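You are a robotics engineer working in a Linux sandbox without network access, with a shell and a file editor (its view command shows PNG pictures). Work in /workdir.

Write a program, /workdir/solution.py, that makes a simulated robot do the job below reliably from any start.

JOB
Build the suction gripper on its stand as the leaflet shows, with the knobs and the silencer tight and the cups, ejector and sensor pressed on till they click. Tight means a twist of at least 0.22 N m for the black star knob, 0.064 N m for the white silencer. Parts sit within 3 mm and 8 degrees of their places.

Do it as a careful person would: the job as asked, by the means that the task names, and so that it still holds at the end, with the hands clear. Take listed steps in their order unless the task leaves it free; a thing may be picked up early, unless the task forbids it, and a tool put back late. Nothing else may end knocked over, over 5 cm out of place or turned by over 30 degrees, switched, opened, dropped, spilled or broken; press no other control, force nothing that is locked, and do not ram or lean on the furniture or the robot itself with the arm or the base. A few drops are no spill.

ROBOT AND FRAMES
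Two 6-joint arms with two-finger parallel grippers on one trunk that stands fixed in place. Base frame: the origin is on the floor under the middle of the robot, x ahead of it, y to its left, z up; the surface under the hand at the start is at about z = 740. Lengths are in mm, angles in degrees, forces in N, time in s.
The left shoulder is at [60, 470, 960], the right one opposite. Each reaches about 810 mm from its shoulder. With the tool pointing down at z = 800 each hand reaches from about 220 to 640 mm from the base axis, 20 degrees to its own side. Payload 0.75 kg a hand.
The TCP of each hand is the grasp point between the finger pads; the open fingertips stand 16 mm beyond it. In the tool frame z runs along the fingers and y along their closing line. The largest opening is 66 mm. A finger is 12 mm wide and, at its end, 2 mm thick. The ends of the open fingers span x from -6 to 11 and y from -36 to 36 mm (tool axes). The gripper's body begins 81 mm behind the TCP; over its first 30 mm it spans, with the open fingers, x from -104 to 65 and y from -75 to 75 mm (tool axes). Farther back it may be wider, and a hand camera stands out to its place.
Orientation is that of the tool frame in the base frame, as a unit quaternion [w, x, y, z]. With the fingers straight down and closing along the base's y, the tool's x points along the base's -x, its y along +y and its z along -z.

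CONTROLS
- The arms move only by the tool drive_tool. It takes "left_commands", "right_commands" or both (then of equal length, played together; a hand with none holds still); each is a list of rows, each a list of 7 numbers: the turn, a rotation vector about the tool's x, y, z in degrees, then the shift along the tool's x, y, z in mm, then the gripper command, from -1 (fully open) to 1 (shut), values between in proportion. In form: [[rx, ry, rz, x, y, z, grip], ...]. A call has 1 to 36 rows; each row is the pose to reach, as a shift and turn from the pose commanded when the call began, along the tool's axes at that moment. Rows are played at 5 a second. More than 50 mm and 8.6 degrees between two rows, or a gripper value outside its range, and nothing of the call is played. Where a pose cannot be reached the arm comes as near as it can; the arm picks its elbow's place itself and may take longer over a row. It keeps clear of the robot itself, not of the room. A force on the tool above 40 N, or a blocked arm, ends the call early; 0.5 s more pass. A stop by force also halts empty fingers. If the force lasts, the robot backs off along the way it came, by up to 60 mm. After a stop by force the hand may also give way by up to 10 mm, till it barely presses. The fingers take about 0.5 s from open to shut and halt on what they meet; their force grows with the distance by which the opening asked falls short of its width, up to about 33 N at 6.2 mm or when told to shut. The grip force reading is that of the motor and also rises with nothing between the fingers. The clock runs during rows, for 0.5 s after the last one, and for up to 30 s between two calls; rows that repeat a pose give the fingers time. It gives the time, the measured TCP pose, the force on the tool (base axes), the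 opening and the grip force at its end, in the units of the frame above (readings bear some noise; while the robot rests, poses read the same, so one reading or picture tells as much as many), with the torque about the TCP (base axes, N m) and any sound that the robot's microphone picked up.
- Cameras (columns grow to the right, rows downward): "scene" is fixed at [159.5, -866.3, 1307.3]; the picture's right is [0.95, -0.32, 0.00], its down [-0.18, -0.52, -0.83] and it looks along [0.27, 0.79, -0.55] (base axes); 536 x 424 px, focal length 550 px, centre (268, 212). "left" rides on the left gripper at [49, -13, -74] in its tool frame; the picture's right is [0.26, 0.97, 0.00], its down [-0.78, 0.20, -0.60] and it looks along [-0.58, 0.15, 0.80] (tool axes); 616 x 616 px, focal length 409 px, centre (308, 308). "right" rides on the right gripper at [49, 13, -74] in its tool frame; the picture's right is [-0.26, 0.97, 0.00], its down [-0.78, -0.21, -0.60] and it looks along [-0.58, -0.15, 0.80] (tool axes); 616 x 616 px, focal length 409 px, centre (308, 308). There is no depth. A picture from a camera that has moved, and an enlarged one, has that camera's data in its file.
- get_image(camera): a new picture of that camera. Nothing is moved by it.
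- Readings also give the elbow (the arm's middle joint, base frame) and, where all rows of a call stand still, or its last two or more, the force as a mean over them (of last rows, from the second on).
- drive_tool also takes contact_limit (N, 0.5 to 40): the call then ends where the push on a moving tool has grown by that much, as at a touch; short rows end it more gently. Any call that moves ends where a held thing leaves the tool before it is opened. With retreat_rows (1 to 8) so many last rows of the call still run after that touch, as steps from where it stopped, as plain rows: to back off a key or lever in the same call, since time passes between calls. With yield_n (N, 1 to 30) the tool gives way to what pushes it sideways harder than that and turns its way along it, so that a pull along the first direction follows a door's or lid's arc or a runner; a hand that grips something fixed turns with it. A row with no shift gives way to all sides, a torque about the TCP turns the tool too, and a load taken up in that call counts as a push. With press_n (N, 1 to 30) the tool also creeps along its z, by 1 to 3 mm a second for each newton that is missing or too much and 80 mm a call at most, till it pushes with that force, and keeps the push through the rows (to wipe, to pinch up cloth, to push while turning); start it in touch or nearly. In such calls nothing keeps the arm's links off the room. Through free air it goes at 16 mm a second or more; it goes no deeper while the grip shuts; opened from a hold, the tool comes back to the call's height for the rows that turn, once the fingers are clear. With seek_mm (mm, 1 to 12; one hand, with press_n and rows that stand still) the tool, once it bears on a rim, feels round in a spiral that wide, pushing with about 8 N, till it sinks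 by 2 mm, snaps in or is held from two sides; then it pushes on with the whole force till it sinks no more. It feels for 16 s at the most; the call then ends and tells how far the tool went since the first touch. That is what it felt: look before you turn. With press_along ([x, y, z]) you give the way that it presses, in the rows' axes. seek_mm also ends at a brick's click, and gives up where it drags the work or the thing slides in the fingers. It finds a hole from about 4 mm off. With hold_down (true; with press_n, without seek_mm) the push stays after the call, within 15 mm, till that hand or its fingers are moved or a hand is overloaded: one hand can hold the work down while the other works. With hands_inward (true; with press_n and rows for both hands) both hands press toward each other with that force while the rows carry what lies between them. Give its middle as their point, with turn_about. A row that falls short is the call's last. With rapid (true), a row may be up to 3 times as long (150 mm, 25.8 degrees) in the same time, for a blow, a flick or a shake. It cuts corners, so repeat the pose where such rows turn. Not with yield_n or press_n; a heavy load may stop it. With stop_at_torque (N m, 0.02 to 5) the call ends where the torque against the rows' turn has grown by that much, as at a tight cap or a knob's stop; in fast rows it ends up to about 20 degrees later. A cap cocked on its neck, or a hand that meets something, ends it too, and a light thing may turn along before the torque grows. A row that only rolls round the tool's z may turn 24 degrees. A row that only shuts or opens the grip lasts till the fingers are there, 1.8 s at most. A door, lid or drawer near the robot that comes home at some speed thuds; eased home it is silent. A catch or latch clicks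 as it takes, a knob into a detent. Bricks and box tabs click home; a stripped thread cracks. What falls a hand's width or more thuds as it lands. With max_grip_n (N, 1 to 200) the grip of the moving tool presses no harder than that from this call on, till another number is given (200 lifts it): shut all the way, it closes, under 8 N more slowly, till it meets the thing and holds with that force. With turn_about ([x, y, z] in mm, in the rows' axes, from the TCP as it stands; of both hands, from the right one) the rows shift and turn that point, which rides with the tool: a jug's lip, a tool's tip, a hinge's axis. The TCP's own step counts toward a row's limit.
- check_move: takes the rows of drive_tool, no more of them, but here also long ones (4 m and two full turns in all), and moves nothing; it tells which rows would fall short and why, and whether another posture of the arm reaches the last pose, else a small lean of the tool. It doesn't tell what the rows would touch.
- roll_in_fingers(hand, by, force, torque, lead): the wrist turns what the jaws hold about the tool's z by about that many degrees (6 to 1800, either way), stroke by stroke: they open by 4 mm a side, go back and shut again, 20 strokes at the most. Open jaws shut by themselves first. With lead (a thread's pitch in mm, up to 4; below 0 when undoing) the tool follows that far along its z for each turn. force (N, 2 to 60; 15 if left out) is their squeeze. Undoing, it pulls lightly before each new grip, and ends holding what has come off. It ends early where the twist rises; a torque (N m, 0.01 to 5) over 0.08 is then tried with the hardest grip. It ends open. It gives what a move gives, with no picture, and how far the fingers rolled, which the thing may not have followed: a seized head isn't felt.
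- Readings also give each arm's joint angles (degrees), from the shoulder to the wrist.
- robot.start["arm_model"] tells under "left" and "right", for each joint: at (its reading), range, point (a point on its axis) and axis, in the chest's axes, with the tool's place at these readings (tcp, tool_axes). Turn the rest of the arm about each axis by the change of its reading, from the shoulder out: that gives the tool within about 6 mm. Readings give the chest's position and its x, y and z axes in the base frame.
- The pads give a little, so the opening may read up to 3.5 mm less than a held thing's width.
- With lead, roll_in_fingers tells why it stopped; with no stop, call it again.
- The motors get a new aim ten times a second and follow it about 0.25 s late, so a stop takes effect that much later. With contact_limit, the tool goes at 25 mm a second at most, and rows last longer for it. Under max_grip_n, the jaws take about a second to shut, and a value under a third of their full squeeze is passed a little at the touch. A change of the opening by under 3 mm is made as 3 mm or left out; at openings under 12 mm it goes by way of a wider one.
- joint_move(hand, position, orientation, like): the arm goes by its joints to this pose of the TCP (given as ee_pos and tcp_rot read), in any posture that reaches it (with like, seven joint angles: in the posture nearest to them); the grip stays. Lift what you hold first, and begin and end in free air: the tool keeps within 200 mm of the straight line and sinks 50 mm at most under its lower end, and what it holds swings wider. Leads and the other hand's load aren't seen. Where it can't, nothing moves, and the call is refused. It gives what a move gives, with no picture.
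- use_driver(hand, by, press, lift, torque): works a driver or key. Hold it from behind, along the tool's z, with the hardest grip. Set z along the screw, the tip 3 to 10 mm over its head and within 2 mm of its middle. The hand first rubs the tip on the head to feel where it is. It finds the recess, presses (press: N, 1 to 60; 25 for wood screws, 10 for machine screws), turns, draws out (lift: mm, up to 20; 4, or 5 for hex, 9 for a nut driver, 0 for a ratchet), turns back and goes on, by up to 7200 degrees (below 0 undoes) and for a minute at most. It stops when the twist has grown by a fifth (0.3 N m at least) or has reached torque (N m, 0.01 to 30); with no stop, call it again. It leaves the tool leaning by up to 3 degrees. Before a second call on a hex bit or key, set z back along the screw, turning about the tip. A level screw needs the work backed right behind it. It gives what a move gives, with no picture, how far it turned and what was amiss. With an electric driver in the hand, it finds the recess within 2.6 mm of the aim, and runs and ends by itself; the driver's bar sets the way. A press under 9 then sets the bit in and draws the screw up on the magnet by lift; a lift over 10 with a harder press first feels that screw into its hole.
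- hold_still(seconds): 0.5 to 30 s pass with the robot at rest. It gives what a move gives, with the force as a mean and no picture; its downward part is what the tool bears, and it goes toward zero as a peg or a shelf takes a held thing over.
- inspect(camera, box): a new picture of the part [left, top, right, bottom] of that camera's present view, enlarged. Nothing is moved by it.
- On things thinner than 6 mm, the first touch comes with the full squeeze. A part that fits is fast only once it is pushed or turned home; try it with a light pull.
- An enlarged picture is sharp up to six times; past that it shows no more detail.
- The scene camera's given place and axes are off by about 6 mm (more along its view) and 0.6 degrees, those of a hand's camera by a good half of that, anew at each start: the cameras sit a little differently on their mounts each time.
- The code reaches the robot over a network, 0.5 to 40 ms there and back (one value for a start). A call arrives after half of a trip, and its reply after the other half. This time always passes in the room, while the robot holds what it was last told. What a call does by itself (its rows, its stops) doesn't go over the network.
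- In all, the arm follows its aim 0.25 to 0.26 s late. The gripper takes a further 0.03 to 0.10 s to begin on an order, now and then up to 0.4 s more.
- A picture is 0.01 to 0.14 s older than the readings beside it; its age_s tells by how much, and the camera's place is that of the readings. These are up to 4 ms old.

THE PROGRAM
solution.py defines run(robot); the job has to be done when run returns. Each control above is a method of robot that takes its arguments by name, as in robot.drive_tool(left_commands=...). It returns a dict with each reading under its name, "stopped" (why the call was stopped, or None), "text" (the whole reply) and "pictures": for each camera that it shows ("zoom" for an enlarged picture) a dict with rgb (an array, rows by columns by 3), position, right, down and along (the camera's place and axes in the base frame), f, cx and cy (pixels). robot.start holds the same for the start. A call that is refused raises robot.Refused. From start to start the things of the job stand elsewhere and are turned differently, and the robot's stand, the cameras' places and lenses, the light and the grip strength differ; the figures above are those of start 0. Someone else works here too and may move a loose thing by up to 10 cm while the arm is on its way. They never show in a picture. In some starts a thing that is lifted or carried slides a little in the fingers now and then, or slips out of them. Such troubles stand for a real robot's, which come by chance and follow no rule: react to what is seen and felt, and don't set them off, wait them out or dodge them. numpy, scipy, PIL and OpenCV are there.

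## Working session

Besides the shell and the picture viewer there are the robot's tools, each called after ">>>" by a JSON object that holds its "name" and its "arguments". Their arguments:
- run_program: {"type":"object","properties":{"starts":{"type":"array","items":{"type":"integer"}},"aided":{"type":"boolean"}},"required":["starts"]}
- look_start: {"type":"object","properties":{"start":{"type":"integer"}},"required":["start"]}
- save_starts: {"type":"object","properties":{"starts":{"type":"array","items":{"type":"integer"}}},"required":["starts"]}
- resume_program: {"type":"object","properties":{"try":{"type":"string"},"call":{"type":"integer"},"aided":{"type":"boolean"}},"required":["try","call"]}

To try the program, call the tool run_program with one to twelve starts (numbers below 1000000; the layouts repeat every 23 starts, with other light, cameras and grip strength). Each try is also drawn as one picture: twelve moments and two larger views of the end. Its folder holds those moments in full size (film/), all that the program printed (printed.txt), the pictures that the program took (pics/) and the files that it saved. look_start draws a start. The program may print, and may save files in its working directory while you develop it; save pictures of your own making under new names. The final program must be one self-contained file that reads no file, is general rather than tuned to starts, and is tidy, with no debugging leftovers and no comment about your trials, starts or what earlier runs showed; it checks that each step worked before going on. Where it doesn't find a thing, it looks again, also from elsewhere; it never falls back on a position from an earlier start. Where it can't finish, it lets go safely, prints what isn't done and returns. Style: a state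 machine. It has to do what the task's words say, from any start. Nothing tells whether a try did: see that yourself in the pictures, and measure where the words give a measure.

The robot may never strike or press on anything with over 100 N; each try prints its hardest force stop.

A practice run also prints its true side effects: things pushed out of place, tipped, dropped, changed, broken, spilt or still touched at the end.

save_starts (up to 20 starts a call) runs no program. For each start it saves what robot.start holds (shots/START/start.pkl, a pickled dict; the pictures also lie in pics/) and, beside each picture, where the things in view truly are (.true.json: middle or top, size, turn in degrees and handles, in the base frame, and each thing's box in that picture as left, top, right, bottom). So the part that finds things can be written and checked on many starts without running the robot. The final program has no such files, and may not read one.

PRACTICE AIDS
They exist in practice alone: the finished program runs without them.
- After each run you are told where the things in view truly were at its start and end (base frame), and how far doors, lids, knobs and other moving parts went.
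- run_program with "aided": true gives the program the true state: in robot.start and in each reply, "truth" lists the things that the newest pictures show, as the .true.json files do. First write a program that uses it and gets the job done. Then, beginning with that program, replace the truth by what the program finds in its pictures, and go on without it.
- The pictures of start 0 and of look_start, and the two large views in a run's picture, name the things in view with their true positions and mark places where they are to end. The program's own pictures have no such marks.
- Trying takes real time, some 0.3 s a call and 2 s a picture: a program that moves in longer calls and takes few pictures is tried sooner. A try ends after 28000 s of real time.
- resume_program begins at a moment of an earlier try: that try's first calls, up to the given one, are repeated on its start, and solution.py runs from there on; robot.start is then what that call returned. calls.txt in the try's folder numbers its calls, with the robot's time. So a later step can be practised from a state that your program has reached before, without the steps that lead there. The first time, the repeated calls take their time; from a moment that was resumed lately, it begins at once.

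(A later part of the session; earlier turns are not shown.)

```bash
cd /workdir/dev; cat p1_geom.py p2_vision.py
```

```text
"""Builds the suction gripper on its stand, in the order of the leaflet.

The hand cameras fit solid models of the stand, the parts and the fingers to the edges in their pictures.
These fits calibrate the arms and guide every grasp and every insertion. A state machine takes each part
from the table to its seat, checks the outcome and repeats the steps that failed.
Lengths are in mm, angles in degrees, forces in N.
"""
import copy
import itertools

import cv2
import numpy as np
from scipy.optimize import least_squares, linear_sum_assignment
from scipy.spatial import ConvexHull
from scipy.spatial.transform import Rotation

TABLE = 740.0
TIP = np.array([3.6, 0.0, 15.5])  # middle between the fingertips, in the tool frame
EX, EY, EZ = np.eye(3)
norm = np.linalg.norm


# ---------------------------------------------------------------- poses

def turn(vector):
    """Rotation matrix of a rotation vector."""
    return cv2.Rodrigues(np.radians(np.asarray(vector, float)))[0]


def turn_vector(matrix):
    return np.degrees(Rotation.from_matrix(matrix[:3, :3]).as_rotvec())


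def nearest_rotation(axes):
    left, _, right = np.linalg.svd(np.array(axes, float).T)
    return left @ right


def pose(position=(0, 0, 0), rotation=np.eye(3)):
    result = np.eye(4)
    result[:3, :3], result[:3, 3] = rotation, position
    return result


def shift(x=0.0, y=0.0, z=0.0):
    return pose((x, y, z))


def spin(x=0.0, y=0.0, z=0.0):
    return pose(rotation=turn((x, y, z)))


def step(vector):
    """Pose made of a rotation vector and a shift."""
    return pose(vector[3:6], turn(vector[:3]))


def step_vector(transform):
    return np.r_[turn_vector(transform), transform[:3, 3]]


def inv(transform):
    rotation = transform[:3, :3].T
    return pose(-rotation @ transform[:3, 3], rotation)


def apply(transform, points):
    return np.asarray(points, float) @ transform[:3, :3].T + transform[:3, 3]


def unit(vector):
    return vector / np.maximum(norm(vector, axis=-1, keepdims=True), 1e-9)


def wrap(angle, period=360.0):
    return (angle + period / 2) % period - period / 2


def heading(vector):
    return float(np.degrees(np.arctan2(vector[1], vector[0])))


def angle_between(a, b):
    return float(np.degrees(np.arccos(np.clip(unit(a) @ unit(b), -1, 1))))


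def align(a, b):
    """Smallest rotation that takes direction a to direction b."""
    return turn(unit(np.cross(a, b)) * angle_between(a, b))


def tool_down(position, yaw):
    """Tool pose with the fingers down; the hand camera looks along the heading yaw."""
    return pose(position, turn((0, 0, yaw)) @ np.diag([-1.0, 1.0, -1.0]))


# ---------------------------------------------------------------- solids

class Solid:
    """A convex body of one material."""

    def __init__(self, material, corners):
        self.material = material
        self.corners = np.asarray(corners, float)
        self.hull = ConvexHull(self.corners)
        self.planes = np.unique(self.hull.equations.round(5), axis=0)


def surface(solids, spacing):
    """Points spread over the faces of solids."""
    points = [solid.corners for solid in solids]
    for solid in solids:
        for a, b, c in solid.corners[solid.hull.simplices]:
            count = int(norm([b - a, c - a, c - b], axis=1).max() / spacing) + 1
            i, j = np.tril_indices(count + 1)
            points.append(a + (np.outer(i - j, b - a) + np.outer(j, c - a)) / count)
    points = np.vstack(points)
    return points[np.unique(np.floor(points / spacing), axis=0, return_index=True)[1]]


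def box(material, xs, ys, zs):
    return Solid(material, [(x, y, z) for x in xs for y in ys for z in zs])


def round_solid(material, rings, centre=(0, 0), sides=24):
    """A solid of revolution through the given (radius, height) rings."""
    angles = np.arange(sides) * 2 * np.pi / sides
    circle = np.c_[np.cos(angles), np.sin(angles)] * 2 / (1 + np.cos(np.pi / sides))
    return Solid(material, np.vstack([np.c_[centre + r * circle, np.full(sides, z)] for r, z in rings]))


def rod(material, radius, bottom, top, centre=(0, 0), sides=24):
    return round_solid(material, [(radius, bottom), (radius, top)], centre, sides)


def finger_tips(width, material="unknown"):
    """The tapered ends of both fingers in the tool frame."""
    tip = [(x, y, TIP[2]) for x in (-1.3, 8.5) for y in (0.1, 1.7)]
    root = [(x, y, -40.0) for x in (-21.7, 19.3) for y in (5.7, 26.3)]
    return [Solid(material, [(x, side * (width / 2 + y), z) for x, y, z in tip + root]) for side in (1, -1)]


def finger_roots(width):
    """The thick ends of both fingers, which hide the lower part of a hand camera's picture."""
    section = [(-24, -36), (19, -38), (27, -43), (31, -52), (28, -62), (-24, -78), (18, -78)]
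    return [Solid("unknown", [(x, side * (width / 2 + y), z) for x, z in section for y in (5, 30)]) for side in (1, -1)]


FINGER = np.vstack([surface(finger_tips(0)[:1], 4.0), surface(finger_roots(0)[:1], 10.0)])
PALM = surface([box("unknown", (-24, 24), (-77, 77), (-112, -78)), box("unknown", (20, 67), (-24, 24), (-112, -66)),
                box("unknown", (-106, -20), (-25, 25), (-145, -100)), rod("unknown", 42, -240, -112, sides=8)], 12.0)


def hand_points(width):
    """Points on the hand's surface in the tool frame."""
    finger = FINGER + (0, width / 2, 0)
    return np.vstack([finger, finger * (1, -1, 1), PALM])


# ---------------------------------------------------------------- the stand and the parts

PLATE, BEAM = 11.0, 50.0  # tops of the stand's plate and of the beam, above the table
STUD_Y, PIN_X, FRAME_Y, RING_Y = 110.0, 66.0, 28.0, -46.0
BAR, PIN_TOP = 10.0, 58.0  # heights on a cross arm


def stand_solids():
    solids = [box("metal", (-90, 90), (-180, 180), (3, PLATE)),
              box("metal", (-24, 24), (-149, 149), (BEAM - 1.5, BEAM)),
              box("unknown", (-24, 24), (-149, 149), (35, BEAM - 1.5)),
              rod("unknown", 32, PLATE, 35, sides=12)]
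    for end in (1, -1):
        solids += [box("cream", (-35.8, 35.8), (end * 60.3, end * 159.7), (PLATE, 35)),
                   box("cream", (-20, 20), (end * 150.5, end * 159.7), (35, 44)),
                   rod("unknown", 4.2, BEAM, BEAM + 25, (0, end * STUD_Y), 8),
                   box("black", (end * 11.8, end * 13.9), (FRAME_Y - 30.9, FRAME_Y + 30.9), (BEAM, BEAM + 5.5)),
                   box("black", (-13.9, 13.9), (FRAME_Y + end * 28.8, FRAME_Y + end * 30.9), (BEAM, BEAM + 5.5))]
        for side in (1, -1):
            solids += [rod("cream", 10.8, PLATE, BEAM - 1, (side * PIN_X, end * STUD_Y), 16),
                       rod("black", 4.8, PLATE, PLATE + 0.4, (side * 75, end * 165), 12),
                       box("cream", (side * 25.5, side * 35.8), (end * 60.3, end * 84.7), (35, 44)),
                       box("unknown", (-24, 24), end * STUD_Y + side * np.array([13.6, 17.5]), (BEAM, BEAM + 3))]
    for start in range(0, 360, 30):
        angles = np.radians([start, start + 15, start + 30])
        wall = [(13.4, a) for a in angles] + [(10.1, a) for a in angles[::2]]
        solids.append(Solid("black", [(r * np.cos(a), RING_Y + r * np.sin(a), z)
                                      for r, a in wall for z in (BEAM, BEAM + 12)]))
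    return solids


def lobe(middle):
    """A sixth of a star knob's head."""
    rim = [(turn((0, 0, middle + angle))[:2, 0], 16.85 + 1.5 * np.cos(np.radians(6 * angle))) for angle in (-30, -13, -6, 0, 6, 13, 30)]
    corners = [(*way * (radius - less), z) for way, radius in rim for less, z in ((1, 12), (0, 13), (0, 22.3), (3.8, 26))]
    return Solid("black", corners + [(0, 0, 12), (0, 0, 26)])


STAND = stand_solids()
SHEET = np.array([424.0, 300.0, 27.0])  # the leaflet's width and height, and how far it leans back
SHEET_RISE = SHEET[1] * np.array([np.sin(np.radians(SHEET[2])), 0, np.cos(np.radians(SHEET[2]))])
LEAFLET = [Solid("white", [corner + (0, side * SHEET[0] / 2, 0) for side in (1, -1)
                           for corner in (np.zeros(3), SHEET_RISE, SHEET_RISE * (1, 1, 0))])]

# Each part stands on the origin of its frame with z up, as it sits in the finished gripper.
SHAPES = {
    "arm": [box("red", (-85, 85), (-13, 13), (0, BAR))]
    + [round_solid("steel", [(3.9, BAR), (3.9, PIN_TOP - 1.5), (2.5, PIN_TOP)], (x, 0), 16) for x in (PIN_X, -PIN_X)],
    "knob": [rod("black", 9, 0, 12)] + [lobe(angle) for angle in range(0, 360, 60)],
    "sensor": [round_solid("steel", [(8, 0), (9, 1), (9, 36)]), round_solid("yellow", [(8.4, 36), (8.4, 43.3), (7.7, 44)])],
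    "ejector": [box("grey", (-28, 28), (-11, 11), (0, 26)), round_solid("brass", [(3.6, 26), (3.6, 33.7), (2.4, 35)])]
    + [rod("navy", 5.5, 26, 29, (x, 0), 16) for x in (20, -20)],
    "silencer": [rod("black", 9, 0, 9.5), round_solid("white", [(8.9, 9.5), (8.9, 32.5), (7.9, 33.6)])],
    "spring": [rod("green", 6.5, 0, 22)],
    "collar": [rod("brass", 8, 0, 12)] + [rod("unknown", 4.6, z - 0.05, z + 0.05, sides=12) for z in (0, 12)],
    "cup": [rod("blue", 8.9, 0, 12.4)] + [round_solid("blue", [(9, z - 3), (13.45, z), (9, z + 3)]) for z in (15.4, 21.5)]
    + [round_solid("blue", [(9, 23.5), (14.9, 28.5), (14.9, 29)])],
}
HEIGHTS = {kind: max(solid.corners[:, 2].max() for solid in solids) for kind, solids in SHAPES.items()}
SKINS = {kind: surface(solids, 4.0) for kind, solids in SHAPES.items()}
PERIODS = {"arm": 180, "ejector": 180, "knob": 60}  # the other parts are round
REVERSIBLE = ("spring", "collar")


def nearest_twin(kind, place, like):
    """Of the poses that a part's symmetry makes alike, the one that is turned most nearly like another."""
    relative = inv(place) @ like
    yaw = heading((relative[0, 0] + relative[1, 1], relative[1, 0] - relative[0, 1]))
    return place @ spin(z=yaw - wrap(yaw, PERIODS[kind]) if kind in PERIODS else yaw)


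def resting(kind, tilt=(0, 0, 0)):
    """Pose of a part that rests on a level surface, with its middle above the origin."""
    place = spin(*tilt) @ shift(z=-HEIGHTS[kind] / 2)
    return shift(z=-min(apply(place, solid.corners)[:, 2].min() for solid in SHAPES[kind])) @ place


# The ways in which a part can rest besides standing upright.
TILTS = {"arm": [(101, 0, 0)], "knob": [(0, 90, 0), (0, 180, 0)], "ejector": [(90, 0, 0), (0, 90, 0)],
         "cup": [(0, 80, 0), (0, 180, 0)]}
RESTS = {kind: [resting(kind, tilt) for tilt in [(0, 0, 0)] + TILTS.get(kind, [(0, 90, 0)])] for kind in SHAPES}


# ---------------------------------------------------------------- edges in pictures

# Look of each material: red against green, yellow against blue, brightness.
LOOKS = {
    "table": (-0.04, 0.0, 0.0), "metal": (0.0, -0.02, 0.0), "steel": (0.0, 0.0, 0.0),
    "cream": (0.0, 0.17, 0.0), "brass": (0.25, 0.75, 0.0), "yellow": (0.2, 0.75, 0.0),
    "red": (1.2, 0.5, 0.0), "blue": (-0.45, -0.85, 0.0), "navy": (-0.05, -0.6, 0.0), "green": (-0.6, 0.1, 0.0),
    "grey": (0.0, -0.11, 0.0), "white": (0.0, 0.0, 0.15), "black": (0.0, 0.0, -0.4), "unknown": (0.0, 0.0, 0.0),
}


def edge_strength(change, contrast):
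    """How much a change of look across an edge (0 to 1) speaks for an edge with the expected contrast."""
    expected = (change * contrast).sum(-1) / np.maximum((contrast ** 2).sum(-1), 0.02)
    return np.maximum(np.tanh(expected / 0.3), 0.6 * np.tanh(norm(change, axis=-1) / 0.05) * (expected > -0.1))


class View:
    """A picture with its optics; points are given in the camera's frame."""

    def __init__(self, picture, gains=(1.0, 1.0, 1.0)):
        self.rgb = picture["rgb"]
        self.f = float(picture["f"])
        self.centre = np.array([picture["cx"], picture["cy"]]) - 0.5
        self.read = pose(picture["position"], nearest_rotation([picture[k] for k in ("right", "down", "along")]))
        self.size = np.array(self.rgb.shape[1::-1])
        self.balance(gains)

    def balance(self, gains):
        self.colour = cv2.GaussianBlur(self.rgb.astype(np.float32), (0, 0), 0.7) * np.float32(gains)
        red, green, blue = cv2.split(self.colour)
        self.light = (red + green + blue) / 3
        level = self.light + 18
        self.looks = cv2.merge([(red - green) / level, ((red + green) / 2 - blue) / level, 0.3 * np.log(level)])

    def project(self, points):
        points = np.asarray(points, float)
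        return self.centre + self.f * points[..., :2] / np.maximum(points[..., 2:], 1.0)

    def rays(self, pixels):
        pixels = np.asarray(pixels, float)
        return np.concatenate([(pixels - self.centre) / self.f, np.ones(pixels.shape[:-1] + (1,))], axis=-1)

    def inside(self, pixels, margin=0.0):
        return np.all((pixels >= margin) & (pixels <= self.size - 1 - margin), axis=-1)

    def sample(self, image, pixels):
        pixels = np.float32(pixels)
        return cv2.remap(image, pixels[..., 0], pixels[..., 1], cv2.INTER_LINEAR, borderMode=cv2.BORDER_REPLICATE)

    def strips(self, image, pixels, normals, offsets):
        """The image along each normal, averaged over a strip three pixels wide."""
        lines = pixels[:, None] + offsets[None, :, None] * normals[:, None]
        tangents = (normals[:, ::-1] * (1, -1))[:, None]
        return sum(self.sample(image, lines + side * tangents) for side in (-1, 0, 1)) / 3

    def cast(self, bodies, pixels):
        """Index of the first solid behind each pixel (-1 for none), counted through the (solids, pose) bodies."""
        rays = self.rays(pixels)
        depth, hit, index = np.full(len(rays), np.inf), np.full(len(rays), -1), -1
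        for solids, place in bodies:
            eye, local = inv(place)[:3, 3], rays @ place[:3, :3]
            for solid in solids:
                index += 1
                corners = apply(place, solid.corners)
                if corners[:, 2].max() < 2:
                    continue
                near = np.arange(len(rays))
                if corners[:, 2].min() > 2:
                    outline = self.project(corners)
                    near = np.flatnonzero(np.all((pixels >= outline.min(0)) & (pixels <= outline.max(0)), axis=1))
                if not len(near):
                    continue
                slope = local[near] @ solid.planes[:, :3].T
                crossing = -(solid.planes[:, :3] @ eye + solid.planes[:, 3]) / np.where(slope == 0, 1e-12, slope)
                enter = np.where(slope < 0, crossing, 0).max(1)
                leave = np.where(slope >= 0, crossing, np.inf).min(1)
                first = (enter < leave) & (enter < depth[near])
                depth[near[first]], hit[near[first]] = enter[first], index
        return hit

    def outline(self, bodies, spacing=5.0):
        """Visible outline points of the first body: place in that body, normal in the picture, expected contrast."""
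        solids, place = bodies[0]
        points, normals, owners, sources = [], [], [], []
        for index, solid in enumerate(solids):
            corners = apply(place, solid.corners)
            pixels = self.project(corners)
            outside = np.any(pixels.max(0) < 0) or np.any(pixels.min(0) > self.size)
            if outside or corners[:, 2].min() < 15 or solid.material == "unknown":
                continue
            start = cv2.convexHull(np.float32(pixels), returnPoints=False).ravel()
            end = np.roll(start, -1)
            sides = pixels[end] - pixels[start]
            reached = np.r_[0, np.cumsum(norm(sides, axis=1))]
            count = max(8, int(reached[-1] / spacing))
            along = (np.arange(count) + 0.5) * reached[-1] / count
            side = np.searchsorted(reached, along) - 1
            share = ((along - reached[side]) / (reached[side + 1] - reached[side]))[:, None]
            points.append(solid.corners[start[side]] * (1 - share) + solid.corners[end[side]] * share)
            normals.append(unit(sides[side][:, ::-1] * (1, -1)))
            owners.append(np.full(count, index))
            sources.append(np.c_[np.full(count, index), start[side], end[side], share])
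        if not points:
            return np.zeros((0, 3)), np.zeros((0, 2)), np.zeros((0, 3))
        points, normals, owners, sources = map(np.concatenate, (points, normals, owners, sources))
        pixels = self.project(apply(place, points))
        keep = self.inside(pixels, 4)
        points, normals, owners, pixels, sources = (a[keep] for a in (points, normals, owners, pixels, sources))
        offsets = (-0.6, -1.8, 0.6, 2.5)
        hits = self.cast(bodies, np.vstack([pixels + d * normals for d in offsets])).reshape(len(offsets), -1)
        names = np.array([s.material for group, _ in bodies for s in group] + ["table"])
        looks = np.array([LOOKS[name] for name in names])
        contrast = looks[hits[0]] - looks[hits[2]]
        keep = (hits[0] == owners) & (names[hits[0]] == names[hits[1]]) & (names[hits[2]] == names[hits[3]])
        inner, outer = names[hits[0]], names[hits[2]]
        keep &= ((norm(contrast, axis=1) > 0.09) | (inner == "steel")) & (inner != outer) & (outer != "unknown")
        self.sources = sources[keep]
        return points[keep], normals[keep], contrast[keep]

    def edges(self, pixels, normals, contrast, reach):
        """Offset along each normal to the likeliest edge, and how clear that edge is."""
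        offsets = np.arange(-reach - 1.5, reach + 1.51, 0.5)
        looks = self.strips(self.looks, pixels, normals, offsets)
        strength = edge_strength(looks[:, :-4] - looks[:, 4:], contrast[:, None])
        peaks = (strength[:, 1:-1] >= strength[:, :-2]) & (strength[:, 1:-1] >= strength[:, 2:])
        strength, offsets = strength[:, 1:-1] * peaks, offsets[3:-3]
        best, rows = (strength * (1 - 0.4 * (offsets / reach) ** 2)).argmax(1), np.arange(len(pixels))
        clarity, found = np.clip((strength[rows, best] - 0.15) / 0.5, 0, 1), offsets[best]
        # Plain colours mix evenly across an edge, so they place it without bias.
        colours = self.strips(self.colour, pixels + found[:, None] * normals, normals, np.arange(-2.5, 2.51, 0.5))
        profile = np.einsum("ijk,ik->ij", colours, unit(colours[:, 1] - colours[:, -2]))
        drop = profile[:, :-2] - profile[:, 2:]
        best = drop[:, 1:-1].argmax(1) + 1
        before, top, after = drop[rows, best - 1], drop[rows, best], drop[rows, best + 1]
        fine = np.clip(0.5 * (before - after) / np.minimum(before - 2 * top + after, -1e-6), -0.5, 0.5)
        return found + 0.5 * (best - 4 + fine), clarity

    def slide(self, bodies, reach):
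        """Moves the first body across the line of sight, by up to reach pixels, to where its outline fits best."""
        place = bodies[0][1]
        points, normals, contrast = self.outline(bodies, 4.0)
        if len(points) < 8:
            return place, 0.0
        points, normals, contrast = (a[::len(points) // 120 + 1] for a in (points, normals, contrast))
        seen = apply(place, points)
        steps = np.arange(-(reach // 1.5), reach // 1.5 + 1) * 1.5
        moves = np.stack(np.meshgrid(steps, steps), axis=-1).reshape(-1, 2)
        pixels, across = self.project(seen)[:, None] + moves, 1.3 * normals[:, None]
        change = self.sample(self.looks, pixels - across) - self.sample(self.looks, pixels + across)
        merit = edge_strength(change, contrast[:, None]).mean(0) * (1 - 0.1 * (norm(moves, axis=1) / reach) ** 2)
        best = merit.argmax()
        return shift(*moves[best] * seen[:, 2].mean() / self.f) @ place, float(merit[best])


class Fit:
    """Pose of a body in the camera's frame, refined from a guess by the edges of its outline.

    spread is the guess's uncertainty about and along the axes of the frame `axes` (given in the body).
    """

    def __init__(self, view, solids, guess, spread, others=(), reaches=(6, 3, 2), axes=np.eye(4), start=None, spacing=4.0):
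        prior = np.diag(1 / np.square(np.asarray(spread, float)))
        self.place, self.information = guess if start is None else start, prior
        self.count, self.support, self.error = 0, 0.0, np.inf
        for reach in reaches:
            points, normals, contrast = view.outline([(solids, self.place), *others], spacing)
            if len(points) < 8:
                self.count, self.support = len(points), 0.0
                return
            pixels = view.project(apply(self.place, points))
            offsets, clarity = view.edges(pixels, normals, contrast, reach)
            targets = (pixels * normals).sum(1) + offsets
            local = apply(inv(axes), points)
            for scale in np.geomspace(max(reach / 2, 0.6), max(reach / 6, 0.6), 5):
                frame = self.place @ axes
                seen = apply(frame, local)
                miss = targets - (view.project(seen) * normals).sum(1)
                slope = np.c_[normals, -(normals * seen[:, :2]).sum(1) / seen[:, 2]] * view.f / seen[:, 2:]
                slope = slope @ frame[:3, :3]
                slope = np.c_[np.radians(np.cross(local, slope)), slope]
                weight = 0.6 * clarity / (1 + (miss / scale) ** 2) ** 2 / (1 + scale ** 2)
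                self.information = prior + (slope.T * weight) @ slope
                pull = prior @ step_vector(inv(guess @ axes) @ frame)
                change = np.linalg.solve(self.information, slope.T @ (weight * miss) - pull)
                self.place = frame @ step(change) @ inv(axes)
        good = (clarity > 0.3) & (abs(miss) < 1.3)
        self.count, self.support = int(good.sum()), float(good.mean())
        self.error = float(np.sqrt(np.mean(miss[good] ** 2))) if good.any() else np.inf
        self.marks = points, normals, targets, good

    @property
    def spread(self):
        return np.sqrt(np.diag(np.linalg.inv(self.information)))


def track(view, solids, guess, spread, others, axes=np.eye(4), reach=8.0, variants=(np.eye(4),)):
    """The best fit of a body within reach (in mm) of a guess, or of variants of it given in the frame `axes`."""
    fits = []
    for variant in variants:
        start = guess @ axes @ variant @ inv(axes)
        slid, _ = view.slide([(solids, start), *others], reach * view.f / (guess @ axes)[2, 3])
        for begin in (slid, start) if variant is variants[0] else (slid,):
            fits.append(Fit(view, solids, guess, spread, others, (9, 5, 3, 2), axes, begin))
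            if fits[-1].support > 0.88 and len(variants) == 1:
                return fits[-1]
    return max(fits, key=lambda fit: fit.support - 0.2 * min(fit.error, 2))
```

```bash
cd /workdir/dev; cat p3_kin.py p4_arm.py p7_travel.py
```

```text
# ---------------------------------------------------------------- arm kinematics

JOINTS = [0, 1, 3, 4, 5, 6]  # the moving ones among the seven that are read


def turns(axis, angles):
    """Rotation matrices about one coordinate axis (0, 1 or 2) for an array of angles."""
    angles = np.radians(angles)
    i, j = (axis + 1) % 3, (axis + 2) % 3
    result = np.zeros(np.shape(angles) + (3, 3))
    result[..., axis, axis] = 1
    result[..., i, i] = result[..., j, j] = np.cos(angles)
    result[..., j, i], result[..., i, j] = np.sin(angles), -np.sin(angles)
    return result


class Chain:
    """Closed-form kinematics of one arm: waist, shoulder, elbow and a spherical wrist. Works on arrays of poses."""

    def __init__(self, model, chest):
        home, self.limits, axes, points = (np.array(model[key], float)[JOINTS] for key in ("at", "range", "axis", "point"))
        self.shoulder = points[1] + chest
        tool = pose(np.array(model["tcp"]) + chest, nearest_rotation(model["tool_axes"]))
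        upper, fore = points[2] - points[1], points[4] - points[2]
        self.upper, self.fore = norm(upper), norm(fore)
        self.wrist = apply(inv(tool), points[4] + chest)
        waist = heading(points[4] - points[1])
        plane = turns(2, waist)
        self.signs = np.sign((axes * [EZ, plane[:, 1], plane[:, 1], fore, plane[:, 1], tool[:3, 2]]).sum(1))
        first, second = (-heading((link @ plane)[::2]) for link in (upper, fore))
        self.zero = np.r_[waist, first, second - first, self.signs[3:] * home[3:]] - self.signs * home
        self.flange = np.eye(3)
        self.flange = self.forward(home)[:3, :3].T @ tool[:3, :3]

    def links(self, joints):
        """Places of the elbow and the wrist, and the forearm's axes."""
        angles = self.zero + self.signs * joints
        plane = turns(2, angles[..., 0])
        forearm = plane @ turns(1, angles[..., 1] + angles[..., 2])
        elbow = self.shoulder + self.upper * (plane @ turns(1, angles[..., 1]))[..., 0]
        return elbow, elbow + self.fore * forearm[..., 0], forearm

    def forward(self, joints):
        angles = self.zero + self.signs * joints
        _, wrist, forearm = self.links(joints)
        rotation = forearm @ turns(0, angles[..., 3]) @ turns(1, angles[..., 4]) @ turns(0, angles[..., 5]) @ self.flange
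        result = np.zeros(wrist.shape[:-1] + (4, 4))
        result[..., :3, :3], result[..., :3, 3], result[..., 3, 3] = rotation, wrist - rotation @ self.wrist, 1
        return result

    def inverse(self, tools):
        """Joint angles with the elbow up and the wrist bent forward; NaN where a pose is out of reach."""
        reach = tools[..., :3, 3] + tools[..., :3, :3] @ self.wrist - self.shoulder
        distance = norm(reach, axis=-1)
        waist = np.degrees(np.arctan2(reach[..., 1], reach[..., 0]))
        slope = -np.degrees(np.arcsin(reach[..., 2] / distance))
        cosines = [(a ** 2 + distance ** 2 - b ** 2) / (2 * a * distance)
                   for a, b in ((self.upper, self.fore), (self.fore, self.upper))]
        first, second = np.degrees(np.arccos(np.where(np.abs(cosines) <= 1, cosines, np.nan)))
        forearm = turns(2, waist) @ turns(1, slope + second)
        hand = np.swapaxes(forearm, -1, -2) @ tools[..., :3, :3] @ self.flange.T
        wrist = np.degrees([np.arctan2(hand[..., 1, 0], -hand[..., 2, 0]), np.arccos(np.clip(hand[..., 0, 0], -1, 1)),
                            np.arctan2(hand[..., 0, 1], hand[..., 0, 2])])
        return wrap((np.stack([waist, slope - first, first + second, *wrist], axis=-1) - self.zero) * self.signs)


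# ---------------------------------------------------------------- moving an arm

OPEN = 66.0  # widest opening of the fingers
REACH = 596.0  # farthest that the wrist is sent from the shoulder
SLACK = np.array([0.3, 0.5, 0.55, 0.2, 0.25, 0.25])  # how far friction lets each joint trail its command


class Arm:
    """One arm with its fingers and its camera. Poses are true ones; joint angles are those that the motors read."""

    def __init__(self, robot, side):
        self.robot, self.side = robot, side
        self.chain = Chain(robot.start["arm_model"][side], np.round(robot.start["chest position"]))
        self.offsets = np.zeros(6)  # true joint angles minus read ones
        self.take(robot.start)
        self.given_mount = inv(self.chain.forward(self.joints)) @ View(robot.start["pictures"][side]).read
        self.mount = self.seen_mount = self.given_mount  # the camera in the tool frame
        self.gains = np.ones(3)
        self.command = self.joints
        self.sense = np.zeros(6)  # the way that each joint moved last
        self.opening = OPEN
        self.load = None  # the part in the fingers, placed in the tool frame

    def take(self, reply):
        self.reply = reply
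        w, x, y, z = reply[self.side + "_tcp_rot"]
        self.joints = self.chain.inverse(pose(reply[self.side + "_ee_pos"], Rotation.from_quat([x, y, z, w]).as_matrix()))
        read = np.array(reply[self.side + "_joint angles"])[JOINTS]
        if not abs(self.joints - read).max() < 1:
            self.joints = read
        self.width = reply[self.side + "_grip_width"]
        return reply

    def forward(self, joints):
        return self.chain.forward(joints + self.offsets)

    @property
    def tool(self):
        return self.forward(self.joints)

    def stretch(self, tools):
        """Distance from the shoulder to the wrist."""
        return norm(tools[..., :3, 3] + tools[..., :3, :3] @ self.chain.wrist - self.chain.shoulder, axis=-1)

    def solve(self, tools):
        """Joint angles for tool poses; NaN where the arm would come too near to one of its limits."""
        joints = self.chain.inverse(tools) - self.offsets
        free = np.all((joints > self.chain.limits[:, 0] + 3) & (joints < self.chain.limits[:, 1] - 3), axis=-1)
        free &= (joints[..., 4] > 8) & (joints[..., 2] < 165) & (abs(joints[..., 3]) < 110)
        free &= (abs(joints[..., 5]) < 100) | (joints[..., 4] < 100)
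        return np.where((free & (self.stretch(tools) < REACH))[..., None], joints, np.nan)

    def lag(self, joints):
        """How far the command has to lead each joint, against friction and the arm's weight."""
        leverage = max(0.0, norm((self.chain.links(joints)[1] - self.chain.shoulder)[:2]) - 300) / 275
        return self.sense * SLACK + leverage * np.array([0, 0.35 * self.sense[1] - 0.75, 0, 0, 0, 0])

    def recover_command(self, share=1.0):
        """Infers the command that the robot holds from where its joints have come to rest."""
        self.command = self.command + share * (self.joints + self.lag(self.joints) - self.command)

    def play(self, commands, **options):
        """Sends joint commands, one for each row, in as few calls as the rows allow."""
        commands = list(commands)
        while commands:
            origin, rows = inv(self.chain.forward(self.command)), []
            while commands and len(rows) < 36 and (not rows or norm(rows[-1][:3]) < 100):
                self.command = commands.pop(0)
                row = step_vector(origin @ self.chain.forward(self.command))
                rows.append([*map(float, row), 1 - 2 * self.opening / OPEN])
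            self.take(self.robot.drive_tool(**{self.side + "_commands": rows}, **options))
            if self.reply["stopped"]:
                self.command, self.sense = self.joints, np.zeros(6)
                return False
        return True

    def between(self, start, end, speed):
        """Joint commands from start to end that begin and finish gently; speed is in mm a row."""
        tools = self.chain.forward(np.linspace(start, end, 9))
        steps = np.array([step_vector(inv(a) @ b) for a, b in zip(tools, tools[1:])])
        length = 8 * max(norm(steps[:, 3:], axis=1).max() / speed, norm(steps[:, :3], axis=1).max() / 6.5)
        shares = np.linspace(0, 1, int(1.5 * length) + 2)[1:, None]
        return list(start + (end - start) * shares ** 2 * (3 - 2 * shares))

    def follow(self, waypoints):
        """Moves through joint waypoints and comes to rest; the last of several legs goes slowly."""
        commands, last, command = [], self.joints, self.command
        for joints in waypoints:
            moving, final = abs(joints - last) > 0.3, joints is waypoints[-1]
            self.sense = np.where(moving, np.sign(joints - last), self.sense)
            speed = 22.0 if final and self.forward(joints)[2, 3] < TABLE + 150 else 45.0
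            commands += self.between(command, joints + self.lag(joints), speed)
            commands += commands[-1:] * (5 if final else 2)
            last, command = joints, commands[-1]
        arrived = self.play(commands)
        if arrived:
            self.recover_command(moving)
        return arrived

    def settle(self, target, direction, tolerance=0.9):
        """Comes to rest on the target, with every joint arriving the way it will go on along the direction."""
        goal, before = (self.chain.inverse(shift(*-back * direction) @ target) - self.offsets for back in (0, 3))
        motion = 6 * (goal - before)
        sense = np.where(motion < -0.1, -1.0, 1.0)
        wind = sense * np.maximum(abs(motion), 0.7)
        for attempt in range(6):
            self.sense = -sense
            commands = self.between(self.command, goal - wind + self.lag(goal), 30.0)
            self.sense = sense
            commands += commands[-1:] + [goal - wind * share + self.lag(goal) for share in (0.6, 0.3, 0.1, 0, 0, 0)]
            if not self.play(commands):
                return False
            miss = self.tool[:3, 3] - target[:3, 3]
            self.recover_command(0.6 if attempt else 0.9)
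            if norm(np.cross(miss, direction)) < tolerance * (1 + 0.1 * attempt) and abs(miss @ direction) < 3.5:
                return True
        return norm(miss) < 4

    def advance(self, way, speed=6.0, **options):
        """Shifts the tool in a straight line; joints that turn back take up their slack, idle ones are relaxed."""
        shares = np.linspace(0, 1, int(norm(way) / speed) + 2)
        path = self.chain.inverse(np.array([shift(*way * share) @ self.tool for share in shares]))
        path = path[np.isfinite(path[:, 0])]
        motion, command = path[-1] - path[0], self.command - self.lag(self.joints)
        self.sense = np.where(abs(motion) > 0.012 * norm(way), np.sign(motion), np.clip(self.sense, -0.3, 0.3))
        commands = list(command + self.lag(self.joints) + path[1:] - path[0]) or [self.command]
        return self.play(commands + commands[-1:] * 2, **options)

    def descend(self, target, speed=5.0, nudges=1):
        """Goes straight down to the height of a tool pose; gives how far above it the tool has stayed."""
        for attempt in range(1 + nudges):
            short = self.tool[2, 3] - target[2, 3]
            if short < 0.7 or not self.advance(-EZ * (min(short, 3.0) if attempt else short), speed):
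                break
        return self.tool[2, 3] - target[2, 3]

    def press(self, force, seconds=1.0, **options):
        """Pushes straight down with a force."""
        down = list(map(float, -self.chain.forward(self.command)[2, :3]))
        self.play([self.command] * int(5 * seconds), press_n=force, press_along=down, **options)
        self.recover_command()

    def roll(self, angle, speed=20.0, rest=2, **options):
        """Turns the hand about its fingers' axis alone; speed is in degrees a row."""
        count = int(abs(angle) / speed) + 1
        rows = [[0, 0, float(angle) * min(1, row / count), 0, 0, 0, 1 - 2 * self.opening / OPEN] for row in range(1, count + rest + 1)]
        self.take(self.robot.drive_tool(**{self.side + "_commands": rows}, **options))
        self.command = self.command + np.eye(6)[5] * self.chain.signs[5] * angle
        if self.reply["stopped"]:
            self.command, self.sense = self.joints, np.zeros(6)
        return not self.reply["stopped"]

    def set_opening(self, opening, **options):
        self.opening = float(np.clip(opening, 0, OPEN))
        self.play([self.command] * 2, **options)

    def picture(self):
        return HandView(self, self.robot.get_image(camera=self.side)["pictures"][self.side])


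class HandView(View):
    """A picture of a hand's camera, with the state of the arm that took it."""

    def __init__(self, arm, picture):
        super().__init__(picture, arm.gains)
        self.arm, self.width = arm, arm.width
        self.joints = arm.chain.inverse(self.read @ inv(arm.given_mount))
        if not abs(self.joints - arm.joints).max() < 3:
            self.joints = arm.joints
        self.fingers = finger_tips(self.width + 2) + finger_roots(self.width)

    @property
    def tool(self):
        return self.arm.forward(self.joints)

    @property
    def camera(self):
        return self.tool @ self.arm.mount

    def bodies(self, things=()):
        """The fingers and the given (solids, pose) things of the base frame, in the camera's frame."""
        to_camera = inv(self.camera)
        return [(self.fingers, inv(self.arm.mount))] + [(solids, to_camera @ place) for solids, place in things]

    def hidden(self, bodies, margin):
        """Mask of the pixels that lie on the bodies or within a margin of them."""
        grid = np.stack(np.meshgrid(*(np.arange(1.5, side, 4) for side in self.size)), axis=-1)
        mask = np.uint8(self.cast(bodies, grid.reshape(-1, 2)) >= 0).reshape(grid.shape[:2])
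        mask = cv2.resize(mask, tuple(self.size), interpolation=cv2.INTER_NEAREST)
        return cv2.dilate(mask, cv2.getStructuringElement(cv2.MORPH_ELLIPSE, (2 * margin + 1,) * 2)) > 0

    def pixels(self, points):
        return self.project(apply(inv(self.camera), points))

    def on_level(self, pixels, height):
        """Where the rays through the pixels meet a level plane."""
        camera = self.camera
        rays = self.rays(pixels) @ camera[:3, :3].T
        return camera[:3, 3] + rays * (height - camera[2, 3]) / np.minimum(rays[..., 2:], -1e-3)


# ---------------------------------------------------------------- ways through free air

SIGHT = unit(np.array([-0.3, 0.0, 1.0]))  # a line of sight that the fingers leave free, in the tool frame
BERTH = 25.0  # clearance for fast moves, in which the soft joints cut corners


def facing(arm, point, lean=0.0, roll=0.0, sway=0.0):
    """Tool pose at a point: leaning away from the shoulder, swayed sideways and rolled about the fingers."""
    return tool_down(point, heading(point - arm.chain.shoulder)) @ spin(y=-lean) @ spin(x=sway) @ spin(z=roll)


def viewpoint(arm, point, distance, lean=0.0, roll=0.0, sway=0.0):
    """Tool pose from which the camera sees a point at a distance."""
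    return facing(arm, point, lean, roll, sway) @ shift(*-arm.mount[:3, 3] - distance * SIGHT)


def carried_points(arm):
    """Points on the hand and on its load, in the tool frame."""
    points = hand_points(max(arm.width, arm.opening))
    return points if arm.load is None else np.vstack([points, apply(arm.load.place, SKINS[arm.load.kind])])


def room(obstacles, points, enough):
    """Clearance of points from the obstacles and from the table."""
    return obstacles.clearance(points, min(enough, points[:, 2].min() - TABLE))


def lifted(arm, joints, height):
    """Joint angles for the tool raised to a height, and drawn in as far as the arm's reach asks."""
    tool = arm.forward(joints)
    tool[2, 3] = max(tool[2, 3], height)
    inward = unit((arm.chain.shoulder - tool[:3, 3]) * (1, 1, 0))
    options = arm.solve(np.array([shift(*inward * way) @ tool for way in range(0, 160, 8)]))
    options = options[np.isfinite(options[:, 0])]
    return options[0] if len(options) else joints


def route(arm, goal, obstacles):
    """Joint waypoints that go up, across at the lowest height that leaves a wide berth, and down."""
    points, ways = carried_points(arm), []
    heights = arm.forward(np.array([arm.joints, goal]))[:, 2, 3]
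    for height in [0] + [heights.min() + more for more in (40, 70, 100, 140, 190, 250, 320)]:
        start, end = (lifted(arm, joints, height) for joints in (arm.joints, goal))
        tools = arm.forward(np.linspace(start, end, int(abs(end - start) @ [0.5, 0.4, 0.4, 0.2, 0.2, 0.1]) + 2))
        ways.append((min(room(obstacles, apply(tool, points), BERTH) for tool in tools), height, start, end))
        if ways[-1][0] >= BERTH:
            break
    waypoints = [arm.joints, *max(ways)[2:], goal]
    return [b for a, b in zip(waypoints, waypoints[1:]) if abs(b - a).max() > 0.01] or [goal]
```

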